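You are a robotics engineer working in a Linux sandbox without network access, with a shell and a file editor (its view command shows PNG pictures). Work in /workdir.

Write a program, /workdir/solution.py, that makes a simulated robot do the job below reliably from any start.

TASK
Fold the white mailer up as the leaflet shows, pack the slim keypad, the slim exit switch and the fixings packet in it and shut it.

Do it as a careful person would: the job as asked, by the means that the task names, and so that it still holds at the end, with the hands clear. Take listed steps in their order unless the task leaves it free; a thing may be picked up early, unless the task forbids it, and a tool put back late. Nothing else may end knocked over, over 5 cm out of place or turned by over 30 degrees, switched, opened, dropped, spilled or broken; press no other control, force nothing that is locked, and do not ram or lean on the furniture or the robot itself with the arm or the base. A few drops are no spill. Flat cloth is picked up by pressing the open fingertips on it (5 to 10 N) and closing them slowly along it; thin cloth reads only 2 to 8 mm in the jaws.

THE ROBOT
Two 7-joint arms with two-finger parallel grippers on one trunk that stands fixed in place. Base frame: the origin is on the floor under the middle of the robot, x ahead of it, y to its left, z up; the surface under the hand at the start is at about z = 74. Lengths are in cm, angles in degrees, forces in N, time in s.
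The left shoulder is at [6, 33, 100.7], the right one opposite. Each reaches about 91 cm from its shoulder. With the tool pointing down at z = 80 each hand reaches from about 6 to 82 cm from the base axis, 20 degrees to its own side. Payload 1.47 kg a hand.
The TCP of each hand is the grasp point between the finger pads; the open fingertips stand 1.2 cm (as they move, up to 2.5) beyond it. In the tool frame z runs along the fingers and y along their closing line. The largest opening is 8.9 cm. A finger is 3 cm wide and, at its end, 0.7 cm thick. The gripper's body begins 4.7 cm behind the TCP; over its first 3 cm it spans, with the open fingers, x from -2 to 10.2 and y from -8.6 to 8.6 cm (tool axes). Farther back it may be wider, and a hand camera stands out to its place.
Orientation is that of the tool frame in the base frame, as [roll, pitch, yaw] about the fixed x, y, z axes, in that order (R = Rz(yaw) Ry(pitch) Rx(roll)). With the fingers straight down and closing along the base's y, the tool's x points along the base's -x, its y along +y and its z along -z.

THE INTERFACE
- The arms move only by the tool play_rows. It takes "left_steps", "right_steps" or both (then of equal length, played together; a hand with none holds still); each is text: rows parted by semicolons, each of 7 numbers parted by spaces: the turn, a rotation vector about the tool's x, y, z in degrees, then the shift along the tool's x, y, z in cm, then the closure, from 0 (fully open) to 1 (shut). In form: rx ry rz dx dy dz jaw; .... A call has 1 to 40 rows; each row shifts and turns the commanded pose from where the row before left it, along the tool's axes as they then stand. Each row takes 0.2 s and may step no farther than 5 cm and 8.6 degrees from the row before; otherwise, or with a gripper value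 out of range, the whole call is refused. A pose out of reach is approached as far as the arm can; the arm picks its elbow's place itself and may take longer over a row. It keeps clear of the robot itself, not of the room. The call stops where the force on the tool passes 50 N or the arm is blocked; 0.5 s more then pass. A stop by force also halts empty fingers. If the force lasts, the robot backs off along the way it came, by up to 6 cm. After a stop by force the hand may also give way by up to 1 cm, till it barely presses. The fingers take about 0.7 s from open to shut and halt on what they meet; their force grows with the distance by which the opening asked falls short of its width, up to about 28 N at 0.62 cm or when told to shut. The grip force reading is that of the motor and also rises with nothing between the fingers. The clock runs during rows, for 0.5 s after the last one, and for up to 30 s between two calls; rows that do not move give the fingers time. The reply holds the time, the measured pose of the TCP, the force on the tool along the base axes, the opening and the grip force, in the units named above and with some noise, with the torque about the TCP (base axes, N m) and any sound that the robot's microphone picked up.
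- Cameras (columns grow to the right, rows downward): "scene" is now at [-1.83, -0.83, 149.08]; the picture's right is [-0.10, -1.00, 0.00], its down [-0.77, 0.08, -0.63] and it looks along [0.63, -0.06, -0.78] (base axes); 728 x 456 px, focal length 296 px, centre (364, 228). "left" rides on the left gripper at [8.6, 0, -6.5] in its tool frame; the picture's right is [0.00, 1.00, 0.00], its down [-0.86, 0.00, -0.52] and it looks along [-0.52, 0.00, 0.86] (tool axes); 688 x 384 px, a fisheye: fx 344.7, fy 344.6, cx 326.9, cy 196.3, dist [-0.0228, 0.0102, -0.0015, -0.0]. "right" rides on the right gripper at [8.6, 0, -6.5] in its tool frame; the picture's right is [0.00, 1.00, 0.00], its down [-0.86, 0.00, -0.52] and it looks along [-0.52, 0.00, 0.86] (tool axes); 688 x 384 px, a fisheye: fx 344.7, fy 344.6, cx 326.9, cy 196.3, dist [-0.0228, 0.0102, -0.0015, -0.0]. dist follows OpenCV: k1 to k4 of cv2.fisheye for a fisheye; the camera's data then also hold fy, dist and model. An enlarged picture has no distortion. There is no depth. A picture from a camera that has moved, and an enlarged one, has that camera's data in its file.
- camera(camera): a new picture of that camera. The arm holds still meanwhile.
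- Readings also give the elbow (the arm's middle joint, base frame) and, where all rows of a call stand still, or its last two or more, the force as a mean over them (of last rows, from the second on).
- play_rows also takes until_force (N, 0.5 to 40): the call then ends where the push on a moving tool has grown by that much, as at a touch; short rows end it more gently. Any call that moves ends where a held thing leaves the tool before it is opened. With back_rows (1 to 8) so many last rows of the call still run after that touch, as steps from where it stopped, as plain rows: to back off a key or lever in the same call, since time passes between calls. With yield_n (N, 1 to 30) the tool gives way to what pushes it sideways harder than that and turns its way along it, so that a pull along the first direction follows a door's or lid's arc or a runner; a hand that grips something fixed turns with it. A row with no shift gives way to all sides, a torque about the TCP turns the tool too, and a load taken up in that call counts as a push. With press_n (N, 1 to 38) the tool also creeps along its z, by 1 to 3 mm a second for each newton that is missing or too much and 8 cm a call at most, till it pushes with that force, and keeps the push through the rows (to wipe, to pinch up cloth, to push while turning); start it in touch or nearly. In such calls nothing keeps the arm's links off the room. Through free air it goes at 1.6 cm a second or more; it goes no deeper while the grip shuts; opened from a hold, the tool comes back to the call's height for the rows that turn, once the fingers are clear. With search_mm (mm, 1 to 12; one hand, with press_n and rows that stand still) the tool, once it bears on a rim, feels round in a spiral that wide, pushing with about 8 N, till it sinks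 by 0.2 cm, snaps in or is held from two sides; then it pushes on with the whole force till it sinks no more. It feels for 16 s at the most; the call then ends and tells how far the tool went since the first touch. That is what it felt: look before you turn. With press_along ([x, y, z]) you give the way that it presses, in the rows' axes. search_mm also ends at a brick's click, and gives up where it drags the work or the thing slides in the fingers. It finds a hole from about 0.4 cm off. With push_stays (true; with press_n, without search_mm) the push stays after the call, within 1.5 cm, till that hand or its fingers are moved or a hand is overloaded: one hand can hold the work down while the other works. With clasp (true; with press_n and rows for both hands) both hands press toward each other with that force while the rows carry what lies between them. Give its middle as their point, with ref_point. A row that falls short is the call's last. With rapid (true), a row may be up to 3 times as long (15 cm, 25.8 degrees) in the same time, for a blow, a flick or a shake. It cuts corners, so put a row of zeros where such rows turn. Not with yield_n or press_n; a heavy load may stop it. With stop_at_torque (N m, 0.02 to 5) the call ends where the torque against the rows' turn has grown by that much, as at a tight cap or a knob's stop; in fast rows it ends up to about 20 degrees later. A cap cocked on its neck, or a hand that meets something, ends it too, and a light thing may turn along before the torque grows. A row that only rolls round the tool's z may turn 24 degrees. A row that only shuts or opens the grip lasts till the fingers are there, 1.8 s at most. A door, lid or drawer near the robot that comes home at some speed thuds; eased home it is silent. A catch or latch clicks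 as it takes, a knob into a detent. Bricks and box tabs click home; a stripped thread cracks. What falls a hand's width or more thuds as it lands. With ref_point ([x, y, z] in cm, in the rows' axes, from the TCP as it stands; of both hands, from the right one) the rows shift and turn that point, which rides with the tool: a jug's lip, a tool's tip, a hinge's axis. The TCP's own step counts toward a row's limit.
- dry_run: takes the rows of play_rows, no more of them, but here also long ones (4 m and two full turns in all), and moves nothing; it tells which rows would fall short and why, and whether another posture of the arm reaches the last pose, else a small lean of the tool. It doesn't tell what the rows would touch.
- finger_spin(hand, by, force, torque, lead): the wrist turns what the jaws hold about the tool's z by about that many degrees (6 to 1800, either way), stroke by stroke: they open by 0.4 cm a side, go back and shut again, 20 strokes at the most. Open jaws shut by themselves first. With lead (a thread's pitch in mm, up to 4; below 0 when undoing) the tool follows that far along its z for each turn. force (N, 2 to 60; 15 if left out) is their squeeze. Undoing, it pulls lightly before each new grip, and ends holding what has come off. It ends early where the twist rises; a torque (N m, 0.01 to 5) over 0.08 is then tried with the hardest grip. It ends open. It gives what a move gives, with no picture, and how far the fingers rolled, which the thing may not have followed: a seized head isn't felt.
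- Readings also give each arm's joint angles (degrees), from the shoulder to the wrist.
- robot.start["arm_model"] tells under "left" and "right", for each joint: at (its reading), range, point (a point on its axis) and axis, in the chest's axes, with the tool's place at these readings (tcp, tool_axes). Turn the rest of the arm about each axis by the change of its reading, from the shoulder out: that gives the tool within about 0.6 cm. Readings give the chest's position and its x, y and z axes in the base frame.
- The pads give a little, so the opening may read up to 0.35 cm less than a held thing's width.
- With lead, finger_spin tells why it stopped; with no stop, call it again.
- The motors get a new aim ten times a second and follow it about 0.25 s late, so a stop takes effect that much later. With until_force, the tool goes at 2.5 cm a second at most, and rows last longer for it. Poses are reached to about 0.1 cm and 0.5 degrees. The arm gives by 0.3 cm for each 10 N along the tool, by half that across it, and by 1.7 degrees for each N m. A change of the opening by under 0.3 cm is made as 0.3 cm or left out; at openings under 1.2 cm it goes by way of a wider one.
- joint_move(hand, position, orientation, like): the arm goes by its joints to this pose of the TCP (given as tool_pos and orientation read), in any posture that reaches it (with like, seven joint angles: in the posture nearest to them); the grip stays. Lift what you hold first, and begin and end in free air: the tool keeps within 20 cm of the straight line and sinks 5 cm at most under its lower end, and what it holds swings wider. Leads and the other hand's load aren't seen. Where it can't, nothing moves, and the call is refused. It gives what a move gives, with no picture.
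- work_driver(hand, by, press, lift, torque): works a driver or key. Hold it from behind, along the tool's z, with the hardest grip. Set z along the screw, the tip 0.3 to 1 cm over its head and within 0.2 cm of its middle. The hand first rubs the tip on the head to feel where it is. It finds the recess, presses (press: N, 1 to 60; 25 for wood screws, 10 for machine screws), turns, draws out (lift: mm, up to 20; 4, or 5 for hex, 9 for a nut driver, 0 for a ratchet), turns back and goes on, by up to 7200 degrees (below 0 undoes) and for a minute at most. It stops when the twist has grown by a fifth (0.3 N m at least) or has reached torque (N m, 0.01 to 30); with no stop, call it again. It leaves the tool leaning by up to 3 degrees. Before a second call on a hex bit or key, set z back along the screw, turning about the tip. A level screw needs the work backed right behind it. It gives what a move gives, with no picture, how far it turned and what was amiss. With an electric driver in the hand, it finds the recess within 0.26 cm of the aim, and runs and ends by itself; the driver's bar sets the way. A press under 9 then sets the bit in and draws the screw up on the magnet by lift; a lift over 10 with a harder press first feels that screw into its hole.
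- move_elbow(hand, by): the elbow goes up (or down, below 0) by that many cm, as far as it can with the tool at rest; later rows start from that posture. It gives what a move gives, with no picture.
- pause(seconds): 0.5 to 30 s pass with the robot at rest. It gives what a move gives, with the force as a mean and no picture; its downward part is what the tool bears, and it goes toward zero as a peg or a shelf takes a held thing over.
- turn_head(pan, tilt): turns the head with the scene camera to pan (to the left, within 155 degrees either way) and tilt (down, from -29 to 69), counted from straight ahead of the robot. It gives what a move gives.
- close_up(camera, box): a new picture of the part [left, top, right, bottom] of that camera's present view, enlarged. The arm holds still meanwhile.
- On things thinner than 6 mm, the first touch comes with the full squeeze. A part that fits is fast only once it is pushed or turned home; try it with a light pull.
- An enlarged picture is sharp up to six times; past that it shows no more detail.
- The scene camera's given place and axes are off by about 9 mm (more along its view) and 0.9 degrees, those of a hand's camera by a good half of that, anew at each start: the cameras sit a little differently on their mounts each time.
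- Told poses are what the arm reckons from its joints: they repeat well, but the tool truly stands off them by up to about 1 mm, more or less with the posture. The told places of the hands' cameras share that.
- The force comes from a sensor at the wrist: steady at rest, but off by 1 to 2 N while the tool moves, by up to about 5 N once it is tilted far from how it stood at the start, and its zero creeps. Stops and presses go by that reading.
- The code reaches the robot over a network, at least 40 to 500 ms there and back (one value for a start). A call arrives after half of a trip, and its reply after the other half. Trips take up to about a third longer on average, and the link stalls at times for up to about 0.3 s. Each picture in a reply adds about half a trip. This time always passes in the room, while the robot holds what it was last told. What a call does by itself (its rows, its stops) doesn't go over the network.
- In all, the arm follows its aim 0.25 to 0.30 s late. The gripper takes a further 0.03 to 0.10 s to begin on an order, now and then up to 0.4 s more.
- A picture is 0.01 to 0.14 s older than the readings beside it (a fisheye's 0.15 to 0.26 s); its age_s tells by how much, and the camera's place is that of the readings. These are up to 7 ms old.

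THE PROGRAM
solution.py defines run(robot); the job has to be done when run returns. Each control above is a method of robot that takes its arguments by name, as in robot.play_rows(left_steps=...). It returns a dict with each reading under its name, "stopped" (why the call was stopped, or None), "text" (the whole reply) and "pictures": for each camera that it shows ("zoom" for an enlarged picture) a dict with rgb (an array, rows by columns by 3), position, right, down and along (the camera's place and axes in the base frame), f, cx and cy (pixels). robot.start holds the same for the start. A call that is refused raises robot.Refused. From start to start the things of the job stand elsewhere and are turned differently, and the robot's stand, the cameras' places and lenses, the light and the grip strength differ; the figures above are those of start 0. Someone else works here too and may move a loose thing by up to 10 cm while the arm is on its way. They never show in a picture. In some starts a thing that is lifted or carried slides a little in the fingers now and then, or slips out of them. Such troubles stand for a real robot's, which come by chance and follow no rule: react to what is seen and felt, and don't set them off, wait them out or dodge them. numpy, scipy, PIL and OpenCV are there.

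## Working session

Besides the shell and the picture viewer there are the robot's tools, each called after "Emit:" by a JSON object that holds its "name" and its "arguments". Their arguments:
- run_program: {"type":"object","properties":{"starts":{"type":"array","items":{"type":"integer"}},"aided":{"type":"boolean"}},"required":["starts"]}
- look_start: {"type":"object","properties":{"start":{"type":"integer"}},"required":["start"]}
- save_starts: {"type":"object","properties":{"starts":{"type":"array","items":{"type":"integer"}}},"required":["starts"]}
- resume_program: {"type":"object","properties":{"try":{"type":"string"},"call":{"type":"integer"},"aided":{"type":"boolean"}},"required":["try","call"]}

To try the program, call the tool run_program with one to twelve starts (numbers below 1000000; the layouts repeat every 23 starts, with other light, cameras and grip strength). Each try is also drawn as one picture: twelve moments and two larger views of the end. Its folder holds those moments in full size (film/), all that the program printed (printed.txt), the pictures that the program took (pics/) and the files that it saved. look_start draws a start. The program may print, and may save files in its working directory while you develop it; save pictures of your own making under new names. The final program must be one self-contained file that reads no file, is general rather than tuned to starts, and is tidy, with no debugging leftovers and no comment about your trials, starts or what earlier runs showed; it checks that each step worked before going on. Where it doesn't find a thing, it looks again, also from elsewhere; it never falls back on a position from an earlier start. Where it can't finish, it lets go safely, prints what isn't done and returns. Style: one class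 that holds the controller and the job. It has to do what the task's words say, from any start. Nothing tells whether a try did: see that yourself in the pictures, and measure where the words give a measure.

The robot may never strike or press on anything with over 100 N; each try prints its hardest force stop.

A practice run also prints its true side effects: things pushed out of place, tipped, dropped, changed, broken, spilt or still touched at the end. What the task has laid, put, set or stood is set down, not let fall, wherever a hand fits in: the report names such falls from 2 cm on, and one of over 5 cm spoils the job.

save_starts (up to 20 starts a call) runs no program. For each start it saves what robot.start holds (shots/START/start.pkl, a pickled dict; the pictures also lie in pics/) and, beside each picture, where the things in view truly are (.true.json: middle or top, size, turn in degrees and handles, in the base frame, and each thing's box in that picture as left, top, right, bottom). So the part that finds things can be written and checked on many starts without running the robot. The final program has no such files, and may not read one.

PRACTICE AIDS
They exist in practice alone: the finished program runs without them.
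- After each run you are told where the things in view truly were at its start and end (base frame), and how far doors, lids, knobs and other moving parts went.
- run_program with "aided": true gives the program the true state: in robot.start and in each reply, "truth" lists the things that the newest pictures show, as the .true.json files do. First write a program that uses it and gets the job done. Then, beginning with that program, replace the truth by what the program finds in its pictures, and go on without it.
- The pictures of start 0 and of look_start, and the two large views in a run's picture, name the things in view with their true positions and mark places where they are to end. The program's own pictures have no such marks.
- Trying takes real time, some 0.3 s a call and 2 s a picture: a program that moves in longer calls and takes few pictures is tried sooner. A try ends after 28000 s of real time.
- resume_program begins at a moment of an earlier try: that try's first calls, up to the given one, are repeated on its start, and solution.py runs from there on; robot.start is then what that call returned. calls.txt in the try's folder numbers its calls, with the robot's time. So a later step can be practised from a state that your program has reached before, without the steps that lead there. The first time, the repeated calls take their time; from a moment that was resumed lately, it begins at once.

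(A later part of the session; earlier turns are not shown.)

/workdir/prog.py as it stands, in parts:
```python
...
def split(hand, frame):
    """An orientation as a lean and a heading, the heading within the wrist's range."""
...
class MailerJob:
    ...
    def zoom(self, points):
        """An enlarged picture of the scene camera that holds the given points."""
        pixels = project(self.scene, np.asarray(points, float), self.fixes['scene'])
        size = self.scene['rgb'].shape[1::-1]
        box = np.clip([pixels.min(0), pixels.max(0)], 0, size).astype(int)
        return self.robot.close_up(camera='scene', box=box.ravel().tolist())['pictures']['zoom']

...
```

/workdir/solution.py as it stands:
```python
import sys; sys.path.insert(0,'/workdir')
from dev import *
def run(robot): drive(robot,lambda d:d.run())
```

Emit:
{"name": "run_program", "arguments": {"starts": [105,128,130,72,73,74], "aided": true}}

```text
start 105: the program ran to its end; ended at 1053 s after 415 calls; force stops 0; side effects: none; picture: runs/070_start105/film.png
truly, at the start (base frame, cm): white mailer middle [56.5, 3.9, 74.1], turned -113.0 degrees; slim keypad middle [66.9, 39.4, 74.8], turned 9.0 degrees; white mailer inside top [56.9, 3.8, 74.3], turned -113.0 degrees; slim exit switch middle [52.6, -28.5, 74.8], turned -33.0 degrees; fixings packet middle [76.0, -23.6, 74.8], turned 97.0 degrees; white mailer right inner wall middle [48.8, -14.6, 74.1], turned to 0.0 degrees (shut 90.0, open 0.0); white mailer right wall top middle [50.1, -11.6, 74.1], turned to 0.0 degrees (shut 90.0, open 0.0); white mailer right outer wall middle [51.4, -8.4, 74.1], turned to 0.0 degrees (shut 90.0, open 0.0); white mailer right back ear middle [60.0, -11.3, 74.1],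 turned to 0.0 degrees (shut 90.0, open 0.0); white mailer right front ear middle [43.3, -4.3, 74.1], turned to -0.0 degrees (shut 90.0, open 0.0); white mailer right lid wing middle [69.1, -13.7, 74.1], turned to 0.0 degrees (shut 90.0, open 0.0); white mailer left front ear middle [53.0, 19.2, 74.1], turned to -0.0 degrees (shut 90.0, open 0.0); white mailer back wall middle [65.0, 0.4, 74.1], turned to -0.0 degrees (shut 90.0, open 0.0); white mailer front wall middle [48.0, 7.5, 74.1], turned to 0.0 degrees (shut 90.0, open 0.0); white mailer lid middle [73.4, -3.0, 74.1], turned to -0.0 degrees (shut 90.0, open 0.0); white mailer left outer wall middle [61.7, 16.3, 74.1], turned to 0.0 degrees (shut 90.0, open 0.0)
truly, at the end (base frame, cm): white mailer middle [48.8, -6.3, 74.1], turned -93.0 degrees; slim keypad middle [49.8, -0.3, 75.1], turned -93.0 degrees; white mailer right wall top middle [48.3, -16.3, 80.2], turned to 92.5 degrees (shut 90.0, open 0.0); white mailer right lid wing middle [48.3, -15.5, 77.8], turned to 89.0 degrees (shut 90.0, open 0.0); white mailer right outer wall middle [48.3, -16.6, 77.2], turned to 89.6 degrees (shut 90.0, open 0.0); white mailer right inner wall middle [48.4, -15.9, 77.2], turned to 86.8 degrees (shut 90.0, open 0.0); white mailer right back ear middle [51.7, -16.4, 77.0], turned to 89.6 degrees (shut 90.0, open 0.0); white mailer lid middle [48.9, -6.3, 80.1], turned to 90.5 degrees (shut 90.0, open 0.0); white mailer left wall top middle [49.3, 3.7, 80.2], turned to 92.7 degrees (shut 90.0, open 0.0); white mailer tuck flap middle [42.9, -6.0, 77.2], turned to 89.1 degrees (shut 90.0, open 0.0); white mailer front wall middle [42.6, -6.0, 77.2], turned to 89.1 degrees (shut 90.0, open 0.0); white mailer left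 outer wall middle [49.3, 4.1, 77.2], turned to 89.6 degrees (shut 90.0, open 0.0); white mailer back wall middle [54.9, -6.6, 77.2], turned to 91.2 degrees (shut 90.0, open 0.0); white mailer left lid wing middle [49.3, 3.0, 77.8], turned to 89.1 degrees (shut 90.0, open 0.0); white mailer left inner wall middle [49.3, 3.4, 77.2], turned to 86.6 degrees (shut 90.0, open 0.0)
truly, parts that move: white mailer right inner wall turns from 90 (shut) to 0 (open) degrees: 0 at the start, 0 to 100 on the way, 86.8 at the end; white mailer right wall top turns from 90 (shut) to 0 (open) degrees: 0 at the start, 0 to 97.2 on the way, 92.5 at the end; white mailer right outer wall turns from 90 (shut) to 0 (open) degrees: 0 at the start, 0 to 90.4 on the way, 89.6 at the end; white mailer right back ear turns from 90 (shut) to 0 (open) degrees: 0 at the start, -1.2 to 140.9 on the way, 89.6 at the end; white mailer right front ear turns from 90 (shut) to 0 (open) degrees: -0 at the start, -0 to 144.4 on the way, 89.5 at the end; white mailer right lid wing turns from 90 (shut) to 0 (open) degrees: 0 at the start, -1.5 to 147.6 on the way, 89 at the end; white mailer left front ear turns from 90 (shut) to 0 (open) degrees: -0 at the start, -0 to 145.7 on the way, 89.5 at the end; white mailer back wall turns from 90 (shut) to 0 (open) degrees: -0 at the start, -0 to 128.2 on the way, 91.2 at the end
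The mailer is folded, packed and shut.

start 128: the program ran to its end; ended at 1191 s after 424 calls; force stops 0; side effects: none; picture: runs/070_start128/film.png
truly, at the start (base frame, cm): white mailer middle [56.5, 3.9, 74.1], turned -113.0 degrees; slim keypad middle [66.9, 39.4, 74.8], turned 9.0 degrees; white mailer inside top [56.9, 3.8, 74.3], turned -113.0 degrees; slim exit switch middle [52.6, -28.5, 74.8], turned -33.0 degrees; fixings packet middle [76.0, -23.6, 74.8], turned 97.0 degrees; white mailer left front ear middle [53.0, 19.2, 74.1], turned to -0.0 degrees (shut 90.0, open 0.0); white mailer front wall middle [48.0, 7.5, 74.1], turned to 0.0 degrees (shut 90.0, open 0.0); white mailer right inner wall middle [48.8, -14.6, 74.1], turned to 0.0 degrees (shut 90.0, open 0.0); white mailer right wall top middle [50.1, -11.6, 74.1], turned to 0.0 degrees (shut 90.0, open 0.0); white mailer right outer wall middle [51.4, -8.4, 74.1], turned to 0.0 degrees (shut 90.0, open 0.0); white mailer left outer wall middle [61.7, 16.3, 74.1], turned to 0.0 degrees (shut 90.0, open 0.0); white mailer right front ear middle [43.3, -4.3, 74.1], turned to -0.0 degrees (shut 90.0, open 0.0); white mailer left wall top middle [62.9, 19.5, 74.1], turned to 0.0 degrees (shut 90.0, open 0.0); white mailer left inner wall middle [64.2, 22.5, 74.1], turned to 0.0 degrees (shut 90.0, open 0.0); white mailer right back ear middle [60.0, -11.3, 74.1], turned to 0.0 degrees (shut 90.0, open 0.0); white mailer left back ear middle [69.8, 12.2, 74.1], turned to 0.0 degrees (shut 90.0, open 0.0)
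truly, at the end (base frame, cm): white mailer middle [49.1, -7.0, 74.1], turned -94.0 degrees; slim keypad middle [50.1, -0.8, 75.1], turned -94.0 degrees; white mailer right wall top middle [48.4, -17.0, 80.2], turned to 91.4 degrees (shut 90.0, open 0.0); white mailer right lid wing middle [48.5, -16.2, 77.8], turned to 89.1 degrees (shut 90.0, open 0.0); white mailer right outer wall middle [48.4, -17.3, 77.2], turned to 89.6 degrees (shut 90.0, open 0.0); white mailer right inner wall middle [48.5, -16.6, 77.2], turned to 87.9 degrees (shut 90.0, open 0.0); white mailer right back ear middle [51.8, -17.2, 77.0], turned to 89.6 degrees (shut 90.0, open 0.0); white mailer lid middle [49.1, -7.0, 80.1], turned to 90.3 degrees (shut 90.0, open 0.0); white mailer left wall top middle [49.7, 3.0, 80.2], turned to 93.0 degrees (shut 90.0, open 0.0); white mailer tuck flap middle [43.2, -6.6, 77.2], turned to 89.4 degrees (shut 90.0, open 0.0); white mailer front wall middle [42.9, -6.6, 77.2], turned to 89.1 degrees (shut 90.0, open 0.0); white mailer left outer wall middle [49.7, 3.3, 77.2], turned to 89.6 degrees (shut 90.0, open 0.0); white mailer back wall middle [55.2, -7.4, 77.2], turned to 91.2 degrees (shut 90.0, open 0.0); white mailer left lid wing middle [49.6, 2.2, 77.8], turned to 89.7 degrees (shut 90.0, open 0.0); white mailer left inner wall middle [49.7, 2.6, 77.2], turned to 86.4 degrees (shut 90.0, open 0.0)
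truly, parts that move: white mailer left front ear turns from 90 (shut) to 0 (open) degrees: -0 at the start, -0 to 145.5 on the way, 89.8 at the end; white mailer front wall turns from 90 (shut) to 0 (open) degrees: 0 at the start, 0 to 130.4 on the way, 89.1 at the end; white mailer right inner wall turns from 90 (shut) to 0 (open) degrees: 0 at the start, 0 to 109.6 on the way, 87.9 at the end; white mailer right wall top turns from 90 (shut) to 0 (open) degrees: 0 at the start, 0 to 98.6 on the way, 91.4 at the end; white mailer right outer wall turns from 90 (shut) to 0 (open) degrees: 0 at the start, 0 to 90.4 on the way, 89.6 at the end; white mailer left outer wall turns from 90 (shut) to 0 (open) degrees: 0 at the start, -3.1 to 90.4 on the way, 89.6 at the end; white mailer right front ear turns from 90 (shut) to 0 (open) degrees: -0 at the start, -0 to 143.5 on the way, 89.5 at the end; white mailer left wall top turns from 90 (shut) to 0 (open) degrees: 0 at the start, -0.1 to 98.8 on the way, 93 at the end
The mailer is folded, packed and shut.

start 130: the program ran to its end; ended at 1038 s after 417 calls; force stops 0; side effects: none; picture: runs/070_start130/film.png
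truly, at the start (base frame, cm): white mailer middle [56.8, -1.1, 74.1], turned -119.0 degrees; slim keypad middle [69.3, 35.6, 74.8], turned 148.0 degrees; white mailer inside top [57.2, -1.3, 74.3], turned -119.0 degrees; slim exit switch middle [68.1, -32.3, 74.8], turned 52.0 degrees; fixings packet middle [54.1, -36.7, 74.8], turned 67.0 degrees; white mailer right inner wall middle [47.2, -18.8, 74.1], turned to 0.0 degrees (shut 90.0, open 0.0); white mailer right wall top middle [48.8, -15.9, 74.1], turned to 0.0 degrees (shut 90.0, open 0.0); white mailer left front ear middle [55.0, 14.4, 74.1], turned to -0.0 degrees (shut 90.0, open 0.0); white mailer front wall middle [48.8, 3.3, 74.1], turned to 0.0 degrees (shut 90.0, open 0.0); white mailer right back ear middle [58.7, -16.7, 74.1], turned to 0.0 degrees (shut 90.0, open 0.0); white mailer right outer wall middle [50.4, -12.9, 74.1], turned to 0.0 degrees (shut 90.0, open 0.0); white mailer right lid wing middle [67.4, -20.0, 74.1], turned to 0.0 degrees (shut 90.0, open 0.0); white mailer left outer wall middle [63.3, 10.6, 74.1], turned to 0.0 degrees (shut 90.0, open 0.0); white mailer right front ear middle [42.8, -8.0, 74.1], turned to -0.0 degrees (shut 90.0, open 0.0); white mailer left wall top middle [64.9, 13.6, 74.1], turned to 0.0 degrees (shut 90.0, open 0.0); white mailer left inner wall middle [66.5, 16.5, 74.1], turned to 0.0 degrees (shut 90.0, open 0.0)
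truly, at the end (base frame, cm): white mailer middle [48.9, -6.7, 74.1], turned -93.0 degrees; slim keypad middle [49.7, -0.9, 75.1], turned 86.0 degrees; white mailer right wall top middle [48.3, -16.7, 80.2], turned to 91.9 degrees (shut 90.0, open 0.0); white mailer right lid wing middle [48.3, -15.9, 77.8], turned to 89.0 degrees (shut 90.0, open 0.0); white mailer right outer wall middle [48.3, -17.0, 77.2], turned to 89.6 degrees (shut 90.0, open 0.0); white mailer right inner wall middle [48.3, -16.3, 77.2], turned to 87.5 degrees (shut 90.0, open 0.0); white mailer right back ear middle [51.7, -16.8, 77.0], turned to 89.6 degrees (shut 90.0, open 0.0); white mailer lid middle [48.9, -6.7, 80.1], turned to 90.3 degrees (shut 90.0, open 0.0); white mailer tuck flap middle [43.0, -6.3, 77.2], turned to 89.3 degrees (shut 90.0, open 0.0); white mailer front wall middle [42.7, -6.3, 77.2], turned to 89.1 degrees (shut 90.0, open 0.0); white mailer left wall top middle [49.4, 3.3, 80.2], turned to 92.8 degrees (shut 90.0, open 0.0); white mailer back wall middle [55.0, -7.0, 77.2], turned to 91.2 degrees (shut 90.0, open 0.0); white mailer left outer wall middle [49.5, 3.7, 77.2], turned to 89.6 degrees (shut 90.0, open 0.0); white mailer left lid wing middle [49.4, 2.6, 77.8], turned to 89.0 degrees (shut 90.0, open 0.0); white mailer left inner wall middle [49.4, 3.0, 77.2], turned to 86.5 degrees (shut 90.0, open 0.0)
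truly, parts that move: white mailer right inner wall turns from 90 (shut) to 0 (open) degrees: 0 at the start, 0 to 108.9 on the way, 87.5 at the end; white mailer right wall top turns from 90 (shut) to 0 (open) degrees: 0 at the start, 0 to 96.9 on the way, 91.9 at the end; white mailer left front ear turns from 90 (shut) to 0 (open) degrees: -0 at the start, -0 to 145.3 on the way, 89.5 at the end; white mailer front wall turns from 90 (shut) to 0 (open) degrees: 0 at the start, 0 to 130.5 on the way, 89.1 at the end; white mailer right back ear turns from 90 (shut) to 0 (open) degrees: 0 at the start, -1.4 to 142 on the way, 89.6 at the end; white mailer right outer wall turns from 90 (shut) to 0 (open) degrees: 0 at the start, 0 to 90.4 on the way, 89.6 at the end; white mailer right lid wing turns from 90 (shut) to 0 (open) degrees: 0 at the start, -1.5 to 151 on the way, 89 at the end; white mailer left outer wall turns from 90 (shut) to 0 (open) degrees: 0 at the start, -3.9 to 90.5 on the way, 89.6 at the end
The mailer is folded, packed and shut.

start 72: the program ran to its end; ended at 1015 s after 423 calls; force stops 0; side effects: none; picture: runs/070_start72/film.png
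truly, at the start (base frame, cm): white mailer middle [50.3, 5.3, 74.1], turned -122.0 degrees; slim keypad middle [56.1, 40.3, 74.8], turned 53.0 degrees; white mailer inside top [50.6, 5.1, 74.3], turned -122.0 degrees; slim exit switch middle [51.1, -28.6, 74.8], turned -105.0 degrees; fixings packet middle [65.3, -25.5, 74.8], turned 5.0 degrees; white mailer right inner wall middle [39.7, -11.8, 74.1], turned to 0.0 degrees (shut 90.0, open 0.0); white mailer right wall top middle [41.4, -9.0, 74.1], turned to 0.0 degrees (shut 90.0, open 0.0); white mailer right back ear middle [51.3, -10.3, 74.1], turned to 0.0 degrees (shut 90.0, open 0.0); white mailer right outer wall middle [43.2, -6.1, 74.1], turned to 0.0 degrees (shut 90.0, open 0.0); white mailer right lid wing middle [59.8, -14.1, 74.1], turned to 0.0 degrees (shut 90.0, open 0.0); white mailer right front ear middle [35.9, -0.8, 74.1], turned to -0.0 degrees (shut 90.0, open 0.0); white mailer front wall middle [42.5, 10.1, 74.1], turned to 0.0 degrees (shut 90.0, open 0.0); white mailer left front ear middle [49.3, 20.9, 74.1], turned to -0.0 degrees (shut 90.0, open 0.0); white mailer left outer wall middle [57.3, 16.7, 74.1], turned to 0.0 degrees (shut 90.0, open 0.0); white mailer left wall top middle [59.1, 19.6, 74.1], turned to 0.0 degrees (shut 90.0, open 0.0); white mailer back wall middle [58.1, 0.4, 74.1], turned to -0.0 degrees (shut 90.0, open 0.0)
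truly, at the end (base frame, cm): white mailer middle [44.5, -7.4, 74.1], turned -97.0 degrees; slim keypad middle [45.8, -1.9, 75.1], turned -97.0 degrees; white mailer right wall top middle [43.4, -17.3, 80.3], turned to 90.4 degrees (shut 90.0, open 0.0); white mailer right lid wing middle [43.4, -16.6, 77.8], turned to 89.0 degrees (shut 90.0, open 0.0); white mailer right outer wall middle [43.3, -17.7, 77.2], turned to 89.6 degrees (shut 90.0, open 0.0); white mailer right inner wall middle [43.4, -17.0, 77.2], turned to 89.0 degrees (shut 90.0, open 0.0); white mailer right back ear middle [46.7, -17.7, 77.0], turned to 89.6 degrees (shut 90.0, open 0.0); white mailer lid middle [44.6, -7.4, 80.0], turned to 90.8 degrees (shut 90.0, open 0.0); white mailer left wall top middle [45.7, 2.6, 80.2], turned to 93.5 degrees (shut 90.0, open 0.0); white mailer front wall middle [38.4, -6.7, 77.2], turned to 89.2 degrees (shut 90.0, open 0.0); white mailer tuck flap middle [38.7, -6.7, 77.1], turned to 88.8 degrees (shut 90.0, open 0.0); white mailer left outer wall middle [45.7, 2.9, 77.2], turned to 89.6 degrees (shut 90.0, open 0.0); white mailer back wall middle [50.6, -8.1, 77.2], turned to 91.2 degrees (shut 90.0, open 0.0); white mailer left lid wing middle [45.6, 1.8, 77.8], turned to 89.0 degrees (shut 90.0, open 0.0); white mailer left inner wall middle [45.7, 2.2, 77.2], turned to 85.8 degrees (shut 90.0, open 0.0)
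truly, parts that move: white mailer right inner wall turns from 90 (shut) to 0 (open) degrees: 0 at the start, 0 to 108.1 on the way, 89 at the end; white mailer right wall top turns from 90 (shut) to 0 (open) degrees: 0 at the start, 0 to 98.6 on the way, 90.4 at the end; white mailer right back ear turns from 90 (shut) to 0 (open) degrees: 0 at the start, -1.2 to 141.8 on the way, 89.6 at the end; white mailer right outer wall turns from 90 (shut) to 0 (open) degrees: 0 at the start, 0 to 90.4 on the way, 89.6 at the end; white mailer right lid wing turns from 90 (shut) to 0 (open) degrees: 0 at the start, -1.5 to 150.9 on the way, 89 at the end; white mailer right front ear turns from 90 (shut) to 0 (open) degrees: -0 at the start, -0 to 143.8 on the way, 89.5 at the end; white mailer front wall turns from 90 (shut) to 0 (open) degrees: 0 at the start, 0 to 131.2 on the way, 89.2 at the end; white mailer left front ear turns from 90 (shut) to 0 (open) degrees: -0 at the start, -0 to 160.9 on the way, 89.7 at the end
The mailer is folded, packed and shut.

start 73: the program ran to its end; ended at 983 s after 406 calls; force stops 0; side effects: none; picture: runs/070_start73/film.png
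truly, at the start (base frame, cm): white mailer middle [52.4, -5.8, 74.1], turned -53.0 degrees; slim keypad middle [65.2, 32.7, 74.8], turned -139.0 degrees; white mailer inside top [52.7, -5.6, 74.3], turned -53.0 degrees; slim exit switch middle [53.7, -42.8, 74.8], turned 80.0 degrees; fixings packet middle [68.8, -33.7, 74.8], turned -17.0 degrees; white mailer left wall top middle [42.3, 7.6, 74.1], turned to 0.0 degrees (shut 90.0, open 0.0); white mailer left inner wall middle [40.3, 10.2, 74.1], turned to 0.0 degrees (shut 90.0, open 0.0); white mailer left outer wall middle [44.3, 4.9, 74.1], turned to 0.0 degrees (shut 90.0, open 0.0); white mailer left back ear middle [52.0, 9.8, 74.1], turned to 0.0 degrees (shut 90.0, open 0.0); white mailer left front ear middle [37.5, -1.1, 74.1], turned to -0.0 degrees (shut 90.0, open 0.0); white mailer left lid wing middle [60.1, 14.4, 74.1], turned to 0.0 degrees (shut 90.0, open 0.0); white mailer back wall middle [59.8, -0.3, 74.1], turned to -0.0 degrees (shut 90.0, open 0.0); white mailer front wall middle [45.1, -11.4, 74.1], turned to 0.0 degrees (shut 90.0, open 0.0); white mailer lid middle [67.0, 5.2, 74.1], turned to -0.0 degrees (shut 90.0, open 0.0); white mailer right front ear middle [52.8, -21.5, 74.1], turned to -0.0 degrees (shut 90.0, open 0.0); white mailer tuck flap middle [73.9, 10.4, 74.1], turned to -0.0 degrees (shut 90.0, open 0.0)
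truly, at the end (base frame, cm): white mailer middle [44.5, -7.7, 74.1], turned -89.0 degrees; slim keypad middle [44.8, -1.9, 75.1], turned 91.0 degrees; white mailer right wall top middle [44.6, -17.7, 80.3], turned to 90.4 degrees (shut 90.0, open 0.0); white mailer right lid wing middle [44.6, -16.9, 77.8], turned to 89.0 degrees (shut 90.0, open 0.0); white mailer right outer wall middle [44.6, -18.0, 77.2], turned to 89.6 degrees (shut 90.0, open 0.0); white mailer right inner wall middle [44.6, -17.3, 77.2], turned to 89.0 degrees (shut 90.0, open 0.0); white mailer right back ear middle [47.9, -17.6, 77.0], turned to 89.6 degrees (shut 90.0, open 0.0); white mailer lid middle [44.5, -7.7, 80.1], turned to 90.4 degrees (shut 90.0, open 0.0); white mailer left wall top middle [44.3, 2.4, 80.2], turned to 93.0 degrees (shut 90.0, open 0.0); white mailer tuck flap middle [38.6, -7.8, 77.2], turned to 89.3 degrees (shut 90.0, open 0.0); white mailer front wall middle [38.3, -7.8, 77.2], turned to 89.1 degrees (shut 90.0, open 0.0); white mailer left outer wall middle [44.3, 2.7, 77.2], turned to 89.6 degrees (shut 90.0, open 0.0); white mailer back wall middle [50.5, -7.6, 77.2], turned to 91.2 degrees (shut 90.0, open 0.0); white mailer left lid wing middle [44.3, 1.6, 77.8], turned to 89.0 degrees (shut 90.0, open 0.0); white mailer left inner wall middle [44.3, 2.0, 77.2], turned to 86.3 degrees (shut 90.0, open 0.0)
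truly, parts that move: white mailer left wall top turns from 90 (shut) to 0 (open) degrees: 0 at the start, -0.2 to 99.3 on the way, 93 at the end; white mailer left inner wall turns from 90 (shut) to 0 (open) degrees: 0 at the start, 0 to 108.4 on the way, 86.3 at the end; white mailer left outer wall turns from 90 (shut) to 0 (open) degrees: 0 at the start, -1.7 to 90.5 on the way, 89.6 at the end; white mailer left back ear turns from 90 (shut) to 0 (open) degrees: 0 at the start, -4.1 to 141.8 on the way, 89.6 at the end; white mailer left front ear turns from 90 (shut) to 0 (open) degrees: -0 at the start, -0 to 145.6 on the way, 89.5 at the end; white mailer left lid wing turns from 90 (shut) to 0 (open) degrees: 0 at the start, 0 to 151.5 on the way, 89 at the end; white mailer back wall turns from 90 (shut) to 0 (open) degrees: -0 at the start, -0 to 128 on the way, 91.2 at the end; white mailer front wall turns from 90 (shut) to 0 (open) degrees: 0 at the start, 0 to 131.1 on the way, 89.1 at the end
The mailer is folded, packed and shut.

start 74: the program ran to its end; ended at 1171 s after 443 calls; force stops 0; side effects: none; picture: runs/070_start74/film.png
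truly, at the start (base frame, cm): white mailer middle [50.2, 2.5, 74.1], turned -69.0 degrees; slim keypad middle [52.2, 30.3, 74.8], turned 30.0 degrees; white mailer inside top [50.5, 2.6, 74.3], turned -69.0 degrees; slim exit switch middle [80.6, -24.2, 74.8], turned 37.0 degrees; fixings packet middle [65.4, -24.8, 74.8], turned -4.0 degrees; white mailer left wall top middle [44.1, 18.1, 74.1], turned to 0.0 degrees (shut 90.0, open 0.0); white mailer left inner wall middle [42.9, 21.2, 74.1], turned to 0.0 degrees (shut 90.0, open 0.0); white mailer left outer wall middle [45.4, 15.0, 74.1], turned to 0.0 degrees (shut 90.0, open 0.0); white mailer left back ear middle [54.1, 17.6, 74.1], turned to 0.0 degrees (shut 90.0, open 0.0); white mailer left front ear middle [37.1, 11.1, 74.1], turned to -0.0 degrees (shut 90.0, open 0.0); white mailer right front ear middle [46.3, -12.7, 74.1], turned to -0.0 degrees (shut 90.0, open 0.0); white mailer left lid wing middle [63.2, 19.7, 74.1], turned to 0.0 degrees (shut 90.0, open 0.0); white mailer back wall middle [58.8, 5.8, 74.1], turned to -0.0 degrees (shut 90.0, open 0.0); white mailer right inner wall middle [57.4, -16.3, 74.1], turned to 0.0 degrees (shut 90.0, open 0.0); white mailer right wall top middle [56.2, -13.2, 74.1], turned to 0.0 degrees (shut 90.0, open 0.0); white mailer right outer wall middle [55.0, -10.0, 74.1], turned to 0.0 degrees (shut 90.0, open 0.0)
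truly, at the end (base frame, cm): white mailer middle [44.4, -6.8, 74.1], turned -88.0 degrees; slim keypad middle [44.7, -0.7, 75.1], turned -89.0 degrees; white mailer right wall top middle [44.7, -16.8, 80.2], turned to 92.5 degrees (shut 90.0, open 0.0); white mailer right lid wing middle [44.6, -16.0, 77.8], turned to 89.0 degrees (shut 90.0, open 0.0); white mailer right outer wall middle [44.7, -17.1, 77.2], turned to 89.6 degrees (shut 90.0, open 0.0); white mailer right inner wall middle [44.7, -16.4, 77.2], turned to 86.8 degrees (shut 90.0, open 0.0); white mailer right back ear middle [48.0, -16.7, 77.0], turned to 89.6 degrees (shut 90.0, open 0.0); white mailer lid middle [44.4, -6.8, 80.1], turned to 90.7 degrees (shut 90.0, open 0.0); white mailer left wall top middle [44.1, 3.2, 80.2], turned to 93.1 degrees (shut 90.0, open 0.0); white mailer front wall middle [38.2, -7.0, 77.2], turned to 89.1 degrees (shut 90.0, open 0.0); white mailer tuck flap middle [38.5, -7.0, 77.1], turned to 89.0 degrees (shut 90.0, open 0.0); white mailer left outer wall middle [44.1, 3.6, 77.2], turned to 89.6 degrees (shut 90.0, open 0.0); white mailer back wall middle [50.5, -6.6, 77.2], turned to 91.2 degrees (shut 90.0, open 0.0); white mailer left lid wing middle [44.1, 2.4, 77.8], turned to 89.0 degrees (shut 90.0, open 0.0); white mailer left inner wall middle [44.1, 2.8, 77.2], turned to 86.3 degrees (shut 90.0, open 0.0)
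truly, parts that move: white mailer left wall top turns from 90 (shut) to 0 (open) degrees: 0 at the start, -0.3 to 99.2 on the way, 93.1 at the end; white mailer left inner wall turns from 90 (shut) to 0 (open) degrees: 0 at the start, 0 to 101.6 on the way, 86.3 at the end; white mailer left outer wall turns from 90 (shut) to 0 (open) degrees: 0 at the start, -2 to 90.5 on the way, 89.6 at the end; white mailer left back ear turns from 90 (shut) to 0 (open) degrees: 0 at the start, -4.2 to 142 on the way, 89.6 at the end; white mailer left front ear turns from 90 (shut) to 0 (open) degrees: -0 at the start, -0 to 145.7 on the way, 89.5 at the end; white mailer right front ear turns from 90 (shut) to 0 (open) degrees: -0 at the start, -0 to 143.9 on the way, 89.5 at the end; white mailer left lid wing turns from 90 (shut) to 0 (open) degrees: 0 at the start, 0 to 149.4 on the way, 89 at the end; white mailer back wall turns from 90 (shut) to 0 (open) degrees: -0 at the start, -0 to 128 on the way, 91.2 at the end
The mailer is folded, packed and shut.
```

```bash
cd /workdir && cp prog.py prog_v6.py && cp prog.py solution.py && python summ.py 070 | cut -c1-210 | grep -v "^   P\|wood" ; grep -A9 "raise_back:859" runs/070_start105/log.txt | cut -c1-150 | head -12; grep "fold_ear" runs/070_start72/log.txt | sed -n 10,22p | cut -c1-200
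```

```text
## 070_start72 ['421', 't1015', 'clear_hands:1073'] cal  u -0.07 v 0.01 yaw -0.4 worst [0.22, -0.15, -0.6] measfail 3 strokes 2 parks 1
   BW . 128 . 83 79 . FW 131>78 ears 142>84 161>132 142>84 144>85 OW 81>44 82>44 rollF [23.7, 16.2] clicks ['roll_side*2', 'roll_side*2'] wings 151>. 150>. flap 139>84
   ! 153 t368 raise_front/settle_posture:460 left hand OOR: row 9 (row 9: joint 1, 6 at its end (1 is at the shoulder); short by 1.2 cm and 0.0 degrees)
   frontslip 0.4 -0.8 lifts 4 curl 99>78 99>79 slack 0 drags 4 near 0 held ['87/87'] END ['FW=89.2 LOW=89.6 LWT=93.5 L=90.8 RBE=89.6 RFE=89.5 RIW=89.0 RLW=89.0 ROW=89.6 RWT=90.4 TF=88.8']
## 070_start73 ['404', 't983', 'clear_hands:1073'] cal  u -0.04 v -0.06 yaw -0.4 worst [0.18, -0.19, -0.5] measfail 0 strokes 2 parks 0
   BW . 128 . 83 79 . FW 131>78 ears 142>84 146>86 141>83 144>86 OW 82>44 84>45 rollF [18.9, 19.3] clicks ['roll_side*2', 'roll_side*2'] wings 151>. 150>. flap 140>84
   frontslip 0.4 -0.9 lifts 4 curl  99>82 slack 0 drags 4 near 0 held ['86/85'] END ['FW=89.1 LOW=89.6 LWT=93.0 L=90.4 RBE=89.6 RFE=89.5 RIW=89.0 RLW=89.0 ROW=89.6 RWT=90.4 TF=89.3']
## 070_start74 ['441', 't1170', 'clear_hands:1073'] cal  u -0.05 v 0.04 yaw 0.2 worst [0.14, -0.11, -0.5] measfail 0 strokes 2 parks 1
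   BW . 128 . 83 79 . FW 132>78 ears 142>84 146>86 141>84 144>85 OW 81>44 83>45 rollF [19.8, 7.0] clicks ['roll_side*2', 'roll_side*2'] wings 149>. 150>. flap 140>84
   frontslip 0.5 -0.6 lifts 3 curl 98>77 93>93/99>82 slack 0 drags 4 near 0 held ['87/86'] END ['FW=89.1 LOW=89.6 LWT=93.1 L=90.7 RBE=89.6 RFE=89.5 RIW=86.8 RLW=89.0 ROW=89.6 RWT=92.5 TF=89.0']
## 070_start105 ['413', 't1053', 'clear_hands:1073'] cal  u 0.03 v 0.02 yaw -0.4 worst [0.21, 0.07, -0.4] measfail 1 strokes 2 parks 1
   BW . 128 . 83 79 . FW 133>79 ears 143>85 145>86 141>83 144>86 OW 79>42 83>45 rollF [21.1, 6.6] clicks ['roll_side*2', 'roll_side*2'] wings 151>. 147>86 flap 140>84
   ! JUMP white mailer [44.8, -6.3, 74.2] -> [46.8, -6.8, 74.2] yaw -90.0 tilt 0 <118 raise_back:864
   frontslip 0.4 -0.9 lifts 3 curl 97>78 93>93/99>78 slack 0 drags 4 near 0 held ['87/86'] END ['FW=89.1 LOW=89.6 LWT=92.7 L=90.5 RBE=89.6 RFE=89.5 RIW=86.8 RLW=89.0 ROW=89.6 RWT=92.5 TF=89.1']
## 070_start128 ['422', 't1189', 'clear_hands:1073'] cal  u -0.02 v -0.08 yaw -0.2 worst [0.17, -0.13, -0.5] measfail 1 strokes 2 parks 1
   BW . 128 . 83 79 . FW 130>77 ears 142>84 146>86 142>84 144>85 OW 82>45 84>46 rollF [20.0, 15.0] clicks ['roll_side*2', 'roll_side*2'] wings 152>. 151>. flap 139>84
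   ! JUMP white mailer [45.2, -6.6, 74.2] -> [47.7, -7.1, 74.2] yaw -92.0 tilt 0 <124 raise_back:864
   ! 153 t430 raise_front/settle_posture:460 left hand OOR: row 9 (row 9: joint 1, 6 at its end (1 is at the shoulder); short by 1.4 cm and 0.0 degrees)
   frontslip 0.5 -1.1 lifts 4 curl 99>78 99>78 slack 0 drags 4 near 0 held ['87/87'] END ['FW=89.1 LOW=89.6 LWT=93.0 L=90.3 RBE=89.6 RFE=89.5 RIW=87.9 RLW=89.1 ROW=89.6 RWT=91.4 TF=89.4']
## 070_start130 ['415', 't1038', 'clear_hands:1073'] cal  u -0.11 v -0.04 yaw -0.0 worst [-0.12, -0.15, 0.4] measfail 1 strokes 2 parks 1
   BW . 128 . 84 79 . FW 130>77 ears 141>84 145>86 142>84 144>85 OW 82>45 82>44 rollF [20.7, 7.3] clicks ['roll_side*2', 'roll_side*2'] wings 148>87 87>87/150>. flap 139>84
   ! 147 t368 raise_front/settle_posture:460 left hand OOR: row 9 (row 9: joint 1, 6 at its end (1 is at the shoulder); short by 1.4 cm and 0.0 degrees)
   frontslip 0.5 -0.9 lifts 3 curl 97>76 93>93/99>79 slack 0 drags 4 near 0 held ['86/.'] END ['BW=91.2 FW=89.1 LWT=92.8 L=90.3 RBE=89.6 RFE=89.5 RIW=87.5 RLW=89.0 ROW=89.6 RWT=91.9 TF=89.3']
116 t257 raise_back:859 R[5.4 24.2 3.3] F[-1.0 4.3 1.0] w0.30 g25 M 45.0 -6.3 -92.1  |  q2 51 24 73 -22 60 121
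117 t258 raise_back/ease_off:438 L[-1.8 12.6 0.5] F[2.2 0.2 4.0] w8.70 g1 M 44.8 -6.3 -91.9  |  q13 47 25 92 -12 38 127
   JUMP white mailer [44.8, -6.3, 74.2] -> [46.8, -6.8, 74.2] yaw -90.0 tilt 0
118 t260 raise_back:864 R[5.4 24.5 3.3] F[-0.1 -7.2 6.9] w0.30 g25 M 46.8 -6.8 -90.2  |  q5 59 23 59 -21 67 117
119 t262 transfer/ease_off:438 L[-2.1 10.0 2.1] F[0.1 0.2 -0.1] w8.66 g0 M 47.4 -6.6 -90.9  |  q13 45 25 93 -11 40 127
120 t264 hold_flat/transfer:449 L[-18.8 0.6 2.9] F[0.2 -0.1 -0.3] w8.66 g0 M 47.4 -6.6 -91.0  |  q-10 20 32 132 -2 28 110
   SEE raise_back/hold_flat:766 measure  err u 0.15 v 0.02 yaw -0.1
122 t266 hold_flat/transfer:449 L[-18.5 -0.1 0.9] F[-0.2 -0.0 0.0] w8.66 g0 M 47.5 -6.6 -91.0  |  q-8 22 31 133 -3 25 112
123 t268 hold_flat/touch:425 L[-18.5 -0.0 0.5] F[-0.3 -0.0 0.5] w8.66 g0 M 47.5 -6.6 -91.0  |  q-7 23 30 133 -4 24 113
124 t269 hold_flat/press:432 L[-18.5 0.1 0.4] F[-3.4 -9.6 30.3] w8.97 g7 M 47.5 -6.6 -91.0  |  q-6 23 29 132 -5 25 114
174 t416 fold_ear/back_off:820 L[-10.0 2.1 9.7] F[-0.0 0.2 0.1] w4.48 g0 M 43.6 -7.1 -93.6 BW=75 FW=78 LBE=84 |  q-32 60 88 113 -63 77 -106
   SEE fold_ear:917 measure  err u 0.04 v -0.07 yaw -0.0
176 t418 fold_ear/transfer:449 L[-13.5 -9.7 1.7] F[-0.0 0.6 0.5] w0.00 g23 M 43.6 -7.1 -93.5 BW=75 FW=78 |  q-45 56 88 147 -85 62 -81
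177 t424 fold_ear:923 L[-6.3 -3.3 1.5] F[-0.6 0.9 0.6] w0.00 g23 M 44.3 -7.1 -98.2 BW=75 FW=83 LBE=84 LFE=161 |  q-35 73 80 119 -66 62 -108
178 t433 fold_ear/wait:350 L[-6.2 -3.3 1.5] F[-0.9 0.9 0.4] w0.00 g23 R[8.5 2.1 -2.2] F[1.9 1.9 8.9] w7.77 g2 M 44.3 -7.0 -98.2 BW=75 FW=83 LBE=84 LFE=161 |  q-35 73 80 119 -66 62 -108 23 19 1 138 -1 
179 t435 fold_ear:925 L[-6.4 -0.5 1.5] F[-0.3 0.8 0.0] w0.00 g23 M 44.3 -7.0 -98.3 BW=75 FW=83 LBE=84 LFE=132 |  q-32 73 79 114 -64 63 -112
180 t436 fold_ear:926 L[-7.5 -0.6 9.5] F[-0.5 0.3 0.1] w0.00 g23 M 44.3 -7.0 -98.0 BW=75 FW=83 LBE=84 LFE=96 |  q-36 69 89 114 -57 70 -113
182 t440 fold_ear/pinch:782 L[-9.5 -3.7 4.5] F[-0.1 0.3 0.0] w4.51 g0 M 44.3 -7.0 -98.2 BW=75 FW=83 LBE=84 LFE=96 |  q-33 60 84 123 -67 69 -100
183 t443 fold_ear/pinch:784 L[-10.1 -3.4 3.4] F[-6.4 -2.4 1.4] w0.32 g25 M 44.1 -7.2 -96.9 BW=75 FW=86 LBE=84 LFE=87 |  q-33 61 82 123 -68 69 -100
184 t445 fold_ear/back_off:820 L[-9.8 -3.3 9.6] F[-0.3 0.1 -0.3] w4.48 g0 M 44.1 -7.2 -96.9 BW=75 FW=81 LBE=84 |  q-35 58 90 121 -61 75 -102
192 t458 fold_ear:916 R[20.1 -3.2 9.9] F[-0.1 0.2 0.5] w0.00 g22 M 44.1 -7.2 -96.8 BW=75 FW=78 LBE=84 |  q55 -37 -67 158 -6 38 -176
   SEE fold_ear:917 measure  err u 0.02 v -0.07 yaw 0.0
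194 t460 fold_ear:920 R[14.3 9.6 1.5] F[-0.4 0.3 0.3] w0.00 g22 M 44.1 -7.2 -96.9 BW=75 FW=78 LBE=84 |  q98 -80 -109 128 -42 40 -162
```

```bash
cd /workdir && sed -n '/STEP raising the front/,/STEP folding the right front/p' runs/070_start72/log.txt | grep "R\[\|STEP" | sed 's/L\[[^R]*R\[/R[/' | cut -c1-190 | head -40; echo; grep -h "fold_ear/wait" runs/06[4-7]*/log.txt runs/070*/log.txt | python -c "
import sys,re
from collections import Counter
rows=[]
for l in sys.stdin:
    for h,z,f,w in re.findall(r'([LR])\[\S+ \S+ (\S+)\] F\[\S+ \S+ (\S+)\] w(\S+)',l):
        if float(w)>3: rows.append((h,float(z),float(f),float(w)))
for h in 'LR':
    r=sorted([x[1:] for x in rows if x[0]==h]); print(h,len(r),r[:6],r[-2:])
"
```

```text
STEP raising the front wall @ 140
141 t322 hold_flat/transfer:449 R[6.4 2.0 8.0] F[-0.2 0.2 0.1] w8.89 g0 M 43.1 -7.3 -92.7 BW=79 TF=-3 |  q28 5 -2 135 -0 39 -151
143 t324 hold_flat/transfer:449 R[6.5 1.9 1.1] F[-0.3 0.3 0.2] w8.89 g0 M 43.1 -7.3 -92.7 BW=79 |  q27 15 -1 137 0 28 -152
144 t326 hold_flat/touch:425 R[6.5 1.9 0.3] F[0.0 0.0 0.6] w8.89 g0 M 43.1 -7.3 -92.6 BW=79 |  q27 16 -1 137 0 27 -152
145 t327 hold_flat/press:432 R[6.3 1.9 0.2] F[4.4 -11.4 34.1] w8.96 g2 M 43.2 -7.3 -92.6 BW=79 |  q28 17 -1 136 -0 27 -151
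150 t361 raise_front/wait:350 R[6.4 2.1 0.2] F[3.4 -6.2 35.8] w8.99 g3 M 43.6 -7.1 -93.9 BW=79 FW=131 |  q-101 -50 120 108 -104 -61 -22 27 17 -1 136 0 26 -151
STEP folding the left back ear @ 156
157 t375 change_hold/back_off:820 R[6.6 1.6 4.1] F[-0.2 -0.0 -0.1] w8.89 g0 M 43.5 -7.2 -94.0 BW=79 FW=78 TF=-3 STOP stopped in row 6 (right hand): the held thing left the tool; the commande
158 t376 change_hold/back_off:820 R[6.3 2.1 10.1] F[-0.2 -0.2 0.1] w8.89 g0 M 43.5 -7.2 -94.0 BW=79 FW=78 TF=-3 |  q25 3 1 134 -1 43 -150
159 t378 hold_flat/transfer:449 R[8.5 2.1 8.0] F[-0.3 0.4 0.4] w7.00 g0 M 43.5 -7.2 -94.0 BW=79 FW=78 TF=-3 |  q24 3 0 136 -0 41 -152
161 t380 hold_flat/transfer:449 R[8.4 1.9 1.0] F[-0.2 0.3 0.3] w7.00 g0 M 43.5 -7.2 -94.0 BW=79 FW=78 TF=-3 |  q23 13 1 139 0 28 -152
162 t382 hold_flat/touch:425 R[8.5 1.9 0.3] F[-0.6 0.1 1.1] w7.00 g0 M 43.5 -7.1 -94.0 BW=79 FW=78 TF=-3 |  q23 14 1 139 -0 27 -152
163 t383 hold_flat/press:432 R[8.5 1.9 0.2] F[3.9 -11.0 32.1] w7.56 g16 M 43.5 -7.1 -93.6 BW=79 FW=78 |  q24 15 0 138 -1 27 -151
168 t402 fold_ear/wait:350 R[8.5 1.9 0.2] F[4.3 -10.9 34.7] w7.80 g19 M 43.6 -7.1 -93.6 BW=75 FW=78 LBE=142 |  q-36 65 77 129 -98 51 -83 24 15 0 138 -1 26 -151
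STEP folding the left front ear @ 174
178 t433 fold_ear/wait:350 R[8.5 2.1 -2.2] F[1.9 1.9 8.9] w7.77 g2 M 44.3 -7.0 -98.2 BW=75 FW=83 LBE=84 LFE=161 |  q-35 73 80 119 -66 62 -108 23 19 1 138 -1 22 -152
STEP folding the right back ear @ 184
190 t454 change_hold/back_off:820 R[8.4 1.7 2.4] F[-0.1 0.4 0.1] w7.07 g0 M 44.1 -7.2 -96.9 BW=75 FW=78 LBE=84 STOP stopped in row 6 (right hand): the held thing left the tool; the commanded
191 t456 change_hold/back_off:820 R[8.5 2.1 7.6] F[-0.1 0.4 0.2] w7.00 g0 M 44.1 -7.2 -96.9 BW=75 FW=78 LBE=84 |  q21 4 2 136 -0 39 -153
192 t458 fold_ear:916 R[20.1 -3.2 9.9] F[-0.1 0.2 0.5] w0.00 g22 M 44.1 -7.2 -96.8 BW=75 FW=78 LBE=84 |  q55 -37 -67 158 -6 38 -176
194 t460 fold_ear:920 R[14.3 9.6 1.5] F[-0.4 0.3 0.3] w0.00 g22 M 44.1 -7.2 -96.9 BW=75 FW=78 LBE=84 |  q98 -80 -109 128 -42 40 -162
195 t466 fold_ear:923 R[6.6 2.0 1.7] F[0.5 0.2 0.3] w0.00 g23 M 44.1 -7.2 -96.8 BW=76 FW=78 LBE=84 RBE=142 |  q144 -19 -131 146 -81 6 -82
196 t474 fold_ear/wait:350 R[6.6 1.9 1.7] F[0.4 0.1 0.4] w0.00 g23 M 44.1 -7.2 -96.8 BW=76 FW=78 LBE=84 RBE=142 |  q-22 66 74 110 -72 69 -106 144 -18 -131 146 -81 6 -82
197 t476 fold_ear:925 R[6.6 -0.9 1.7] F[-0.3 0.1 0.1] w0.00 g23 M 44.1 -7.2 -96.7 BW=76 FW=78 LBE=84 RBE=84 |  q144 -15 -130 149 -87 4 -74
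198 t477 fold_ear:926 R[7.6 -0.9 9.6] F[-0.5 0.2 0.3] w0.00 g22 M 44.1 -7.2 -97.0 BW=76 FW=78 LBE=84 RBE=84 |  q85 -27 -68 156 -57 22 -104
199 t480 pinch/transfer:449 R[10.1 2.2 8.5] F[-0.3 0.1 0.3] w4.48 g0 M 44.1 -7.2 -96.6 BW=76 FW=78 LBE=84 RBE=84 |  q116 -26 -93 135 -34 50 -126
200 t483 fold_ear/pinch:782 R[10.0 2.1 4.5] F[-0.0 0.2 0.3] w4.48 g0 M 44.1 -7.2 -96.7 BW=76 FW=78 LBE=84 RBE=84 |  q126 -28 -105 136 -40 44 -122
201 t486 fold_ear/pinch:784 R[10.0 2.1 3.6] F[-0.6 0.5 2.1] w0.28 g25 M 44.1 -7.2 -96.7 BW=77 LBE=84 |  q128 -28 -107 136 -42 43 -121
202 t488 fold_ear/back_off:820 R[10.1 2.1 9.7] F[-0.2 0.3 0.3] w4.48 g0 M 44.1 -7.2 -96.6 BW=77 FW=78 LBE=84 RBE=84 |  q113 -25 -89 135 -33 50 -127
STEP folding the right front ear @ 202

L 64 [(0.1, 36.0, 7.8), (0.1, 36.2, 7.88), (0.2, 34.5, 7.68), (0.2, 34.8, 7.7), (0.2, 34.8, 7.77), (0.2, 34.9, 7.53)] [(0.3, 35.4, 7.68), (0.3, 35.7, 7.64)]
R 64 [(-2.2, 8.9, 7.77), (-2.2, 9.0, 7.72), (-2.1, 10.1, 7.69), (-2.0, 10.9, 7.76), (-2.0, 11.9, 7.68), (0.1, 34.8, 7.56)] [(0.3, 35.5, 7.68), (0.3, 36.3, 7.8)]
```

```bash
cd /workdir && grep -E "[LR]\[\S+ \S+ -[12]\.[0-9]\]" runs/0[5-7]*/log.txt | awk -F: '{print $1}' | uniq -c; grep -E "[LR]\[\S+ \S+ -[12]\.[0-9]\]" runs/06[0-9]*/log.txt runs/07*/log.txt | sed 's/runs.//; s/.log.txt//' | cut -c1-235 | head -14; grep -h "fold_ear/wait" runs/06[4-7]*/log.txt runs/070*/log.txt | grep -o "R\[[^L]*g[0-9]*" | grep "w7" | awk '{print $3,$4,$5,$6,$7,$8}' | sort -k4 | head -64 | awk 'NR%3==0'
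```

```text
      1 runs/051_start27/log.txt
      1 runs/051_start42/log.txt
      2 runs/064_start61/log.txt
      2 runs/066_start50/log.txt
      1 runs/070_start72/log.txt
064_start61:198 t462 fold_ear/wait:341 L[-6.5 1.8 1.5] F[-0.4 -0.2 0.3] w0.00 g23 R[8.6 2.3 -2.1] F[1.5 2.2 10.1] w7.69 g2 M 48.3 -6.9 -93.8 BW=75 FW=78 LBE=141 |  q-107 -53 120 104 -102 -46 -26 10 25 11 128 -10 28 -148
064_start61:208 t492 fold_ear/wait:341 L[-6.2 -3.1 1.6] F[-0.2 0.5 0.3] w0.00 g23 R[8.7 2.0 -2.2] F[1.9 -0.3 9.0] w7.72 g3 M 49.0 -6.7 -97.8 BW=75 FW=81 LBE=83 LFE=158 |  q-125 -66 127 73 -114 -76 -10 10 25 11 128 -10 27 -148
066_start50:162 t415 fold_ear/wait:349 L[-6.5 2.4 1.6] F[-0.7 -0.8 0.6] w0.00 g22 R[8.5 2.4 -2.0] F[1.7 1.2 11.9] w7.68 g6 M 42.9 -8.0 -89.1 BW=74 FW=78 LBE=146 |  q-31 55 72 130 -94 44 -75 19 19 3 138 -3 23 -154
066_start50:172 t444 fold_ear/wait:349 L[-6.5 -2.2 1.6] F[-0.8 -0.1 0.7] w0.00 g23 R[8.4 2.3 -2.0] F[0.9 1.7 10.9] w7.76 g3 M 43.1 -8.0 -90.0 BW=74 FW=79 LBE=86 LFE=147 |  q-32 65 76 122 -61 54 -104 19 19 4 138 -3 23 -155
070_start72:178 t433 fold_ear/wait:350 L[-6.2 -3.3 1.5] F[-0.9 0.9 0.4] w0.00 g23 R[8.5 2.1 -2.2] F[1.9 1.9 8.9] w7.77 g2 M 44.3 -7.0 -98.2 BW=75 FW=83 LBE=84 LFE=161 |  q-35 73 80 119 -66 62 -108 23 19 1 138 -1 22 -152
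-2.0] F[1.7 1.2 11.9] w7.68 g6
0.2] F[4.5 -11.8 34.7] w7.51 g17
0.2] F[3.6 -11.2 34.9] w7.63 g18
0.2] F[4.2 -11.9 34.9] w7.75 g18
0.2] F[3.3 -10.3 35.0] w7.63 g18
0.2] F[2.6 -12.5 35.1] w7.64 g18
0.2] F[2.6 -9.7 35.3] w7.64 g18
0.3] F[2.5 -9.8 35.3] w7.68 g18
0.2] F[3.4 -10.1 35.4] w7.51 g17
0.2] F[4.2 -10.5 35.5] w7.51 g18
0.2] F[5.3 -10.9 35.5] w7.75 g19
0.2] F[3.7 -11.1 35.6] w7.68 g18
0.2] F[5.6 -10.6 35.8] w7.51 g18
0.2] F[4.6 -10.4 35.8] w7.60 g19
0.2] F[4.1 -11.9 35.9] w7.63 g18
0.1] F[3.0 -11.0 36.0] w7.68 g19
0.2] F[3.2 -12.4 36.1] w7.80 g19
0.2] F[3.7 -13.3 36.4] w7.69 g19
0.2] F[3.5 -12.5 36.8] w7.55 g18
0.2] F[4.3 -12.2 36.9] w7.53 g18
-2.2] F[1.9 1.9 8.9] w7.77 g2
```

```bash
cd /workdir && ls runs/064_start61/pics | grep png | sed -n '22,40p' | tr '\n' ' '; python - <<'E'
import glob
from PIL import Image
fs=sorted(glob.glob('/workdir/runs/064_start61/pics/*zoom.png'))
sel=[f for f in fs if 190<=int(f.split('/')[-1][:3])<=212]
print(sel)
ims=[Image.open(f).convert('RGB') for f in sel[:3]]
W=sum(i.width for i in ims);H=max(i.height for i in ims)
o=Image.new('RGB',(W,H));x=0
for i in ims:o.paste(i,(x,0));x+=i.width
o.save('/workdir/pics/s.png');print(o.size)
E
```

```text
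115_left.png 118_left.png 122_left.png 127_right.png 130_right.png 134_right.png 137_right.png 141_zoom.png 143_zoom.png 152_zoom.png 155_zoom.png 165_zoom.png 169_zoom.png 194_zoom.png 198_zoom.png 211_zoom.png 215_zoom.png 224_zoom.png 225_zoom.png ['/workdir/runs/064_start61/pics/194_zoom.png', '/workdir/runs/064_start61/pics/198_zoom.png', '/workdir/runs/064_start61/pics/211_zoom.png']
(2184, 456)
```

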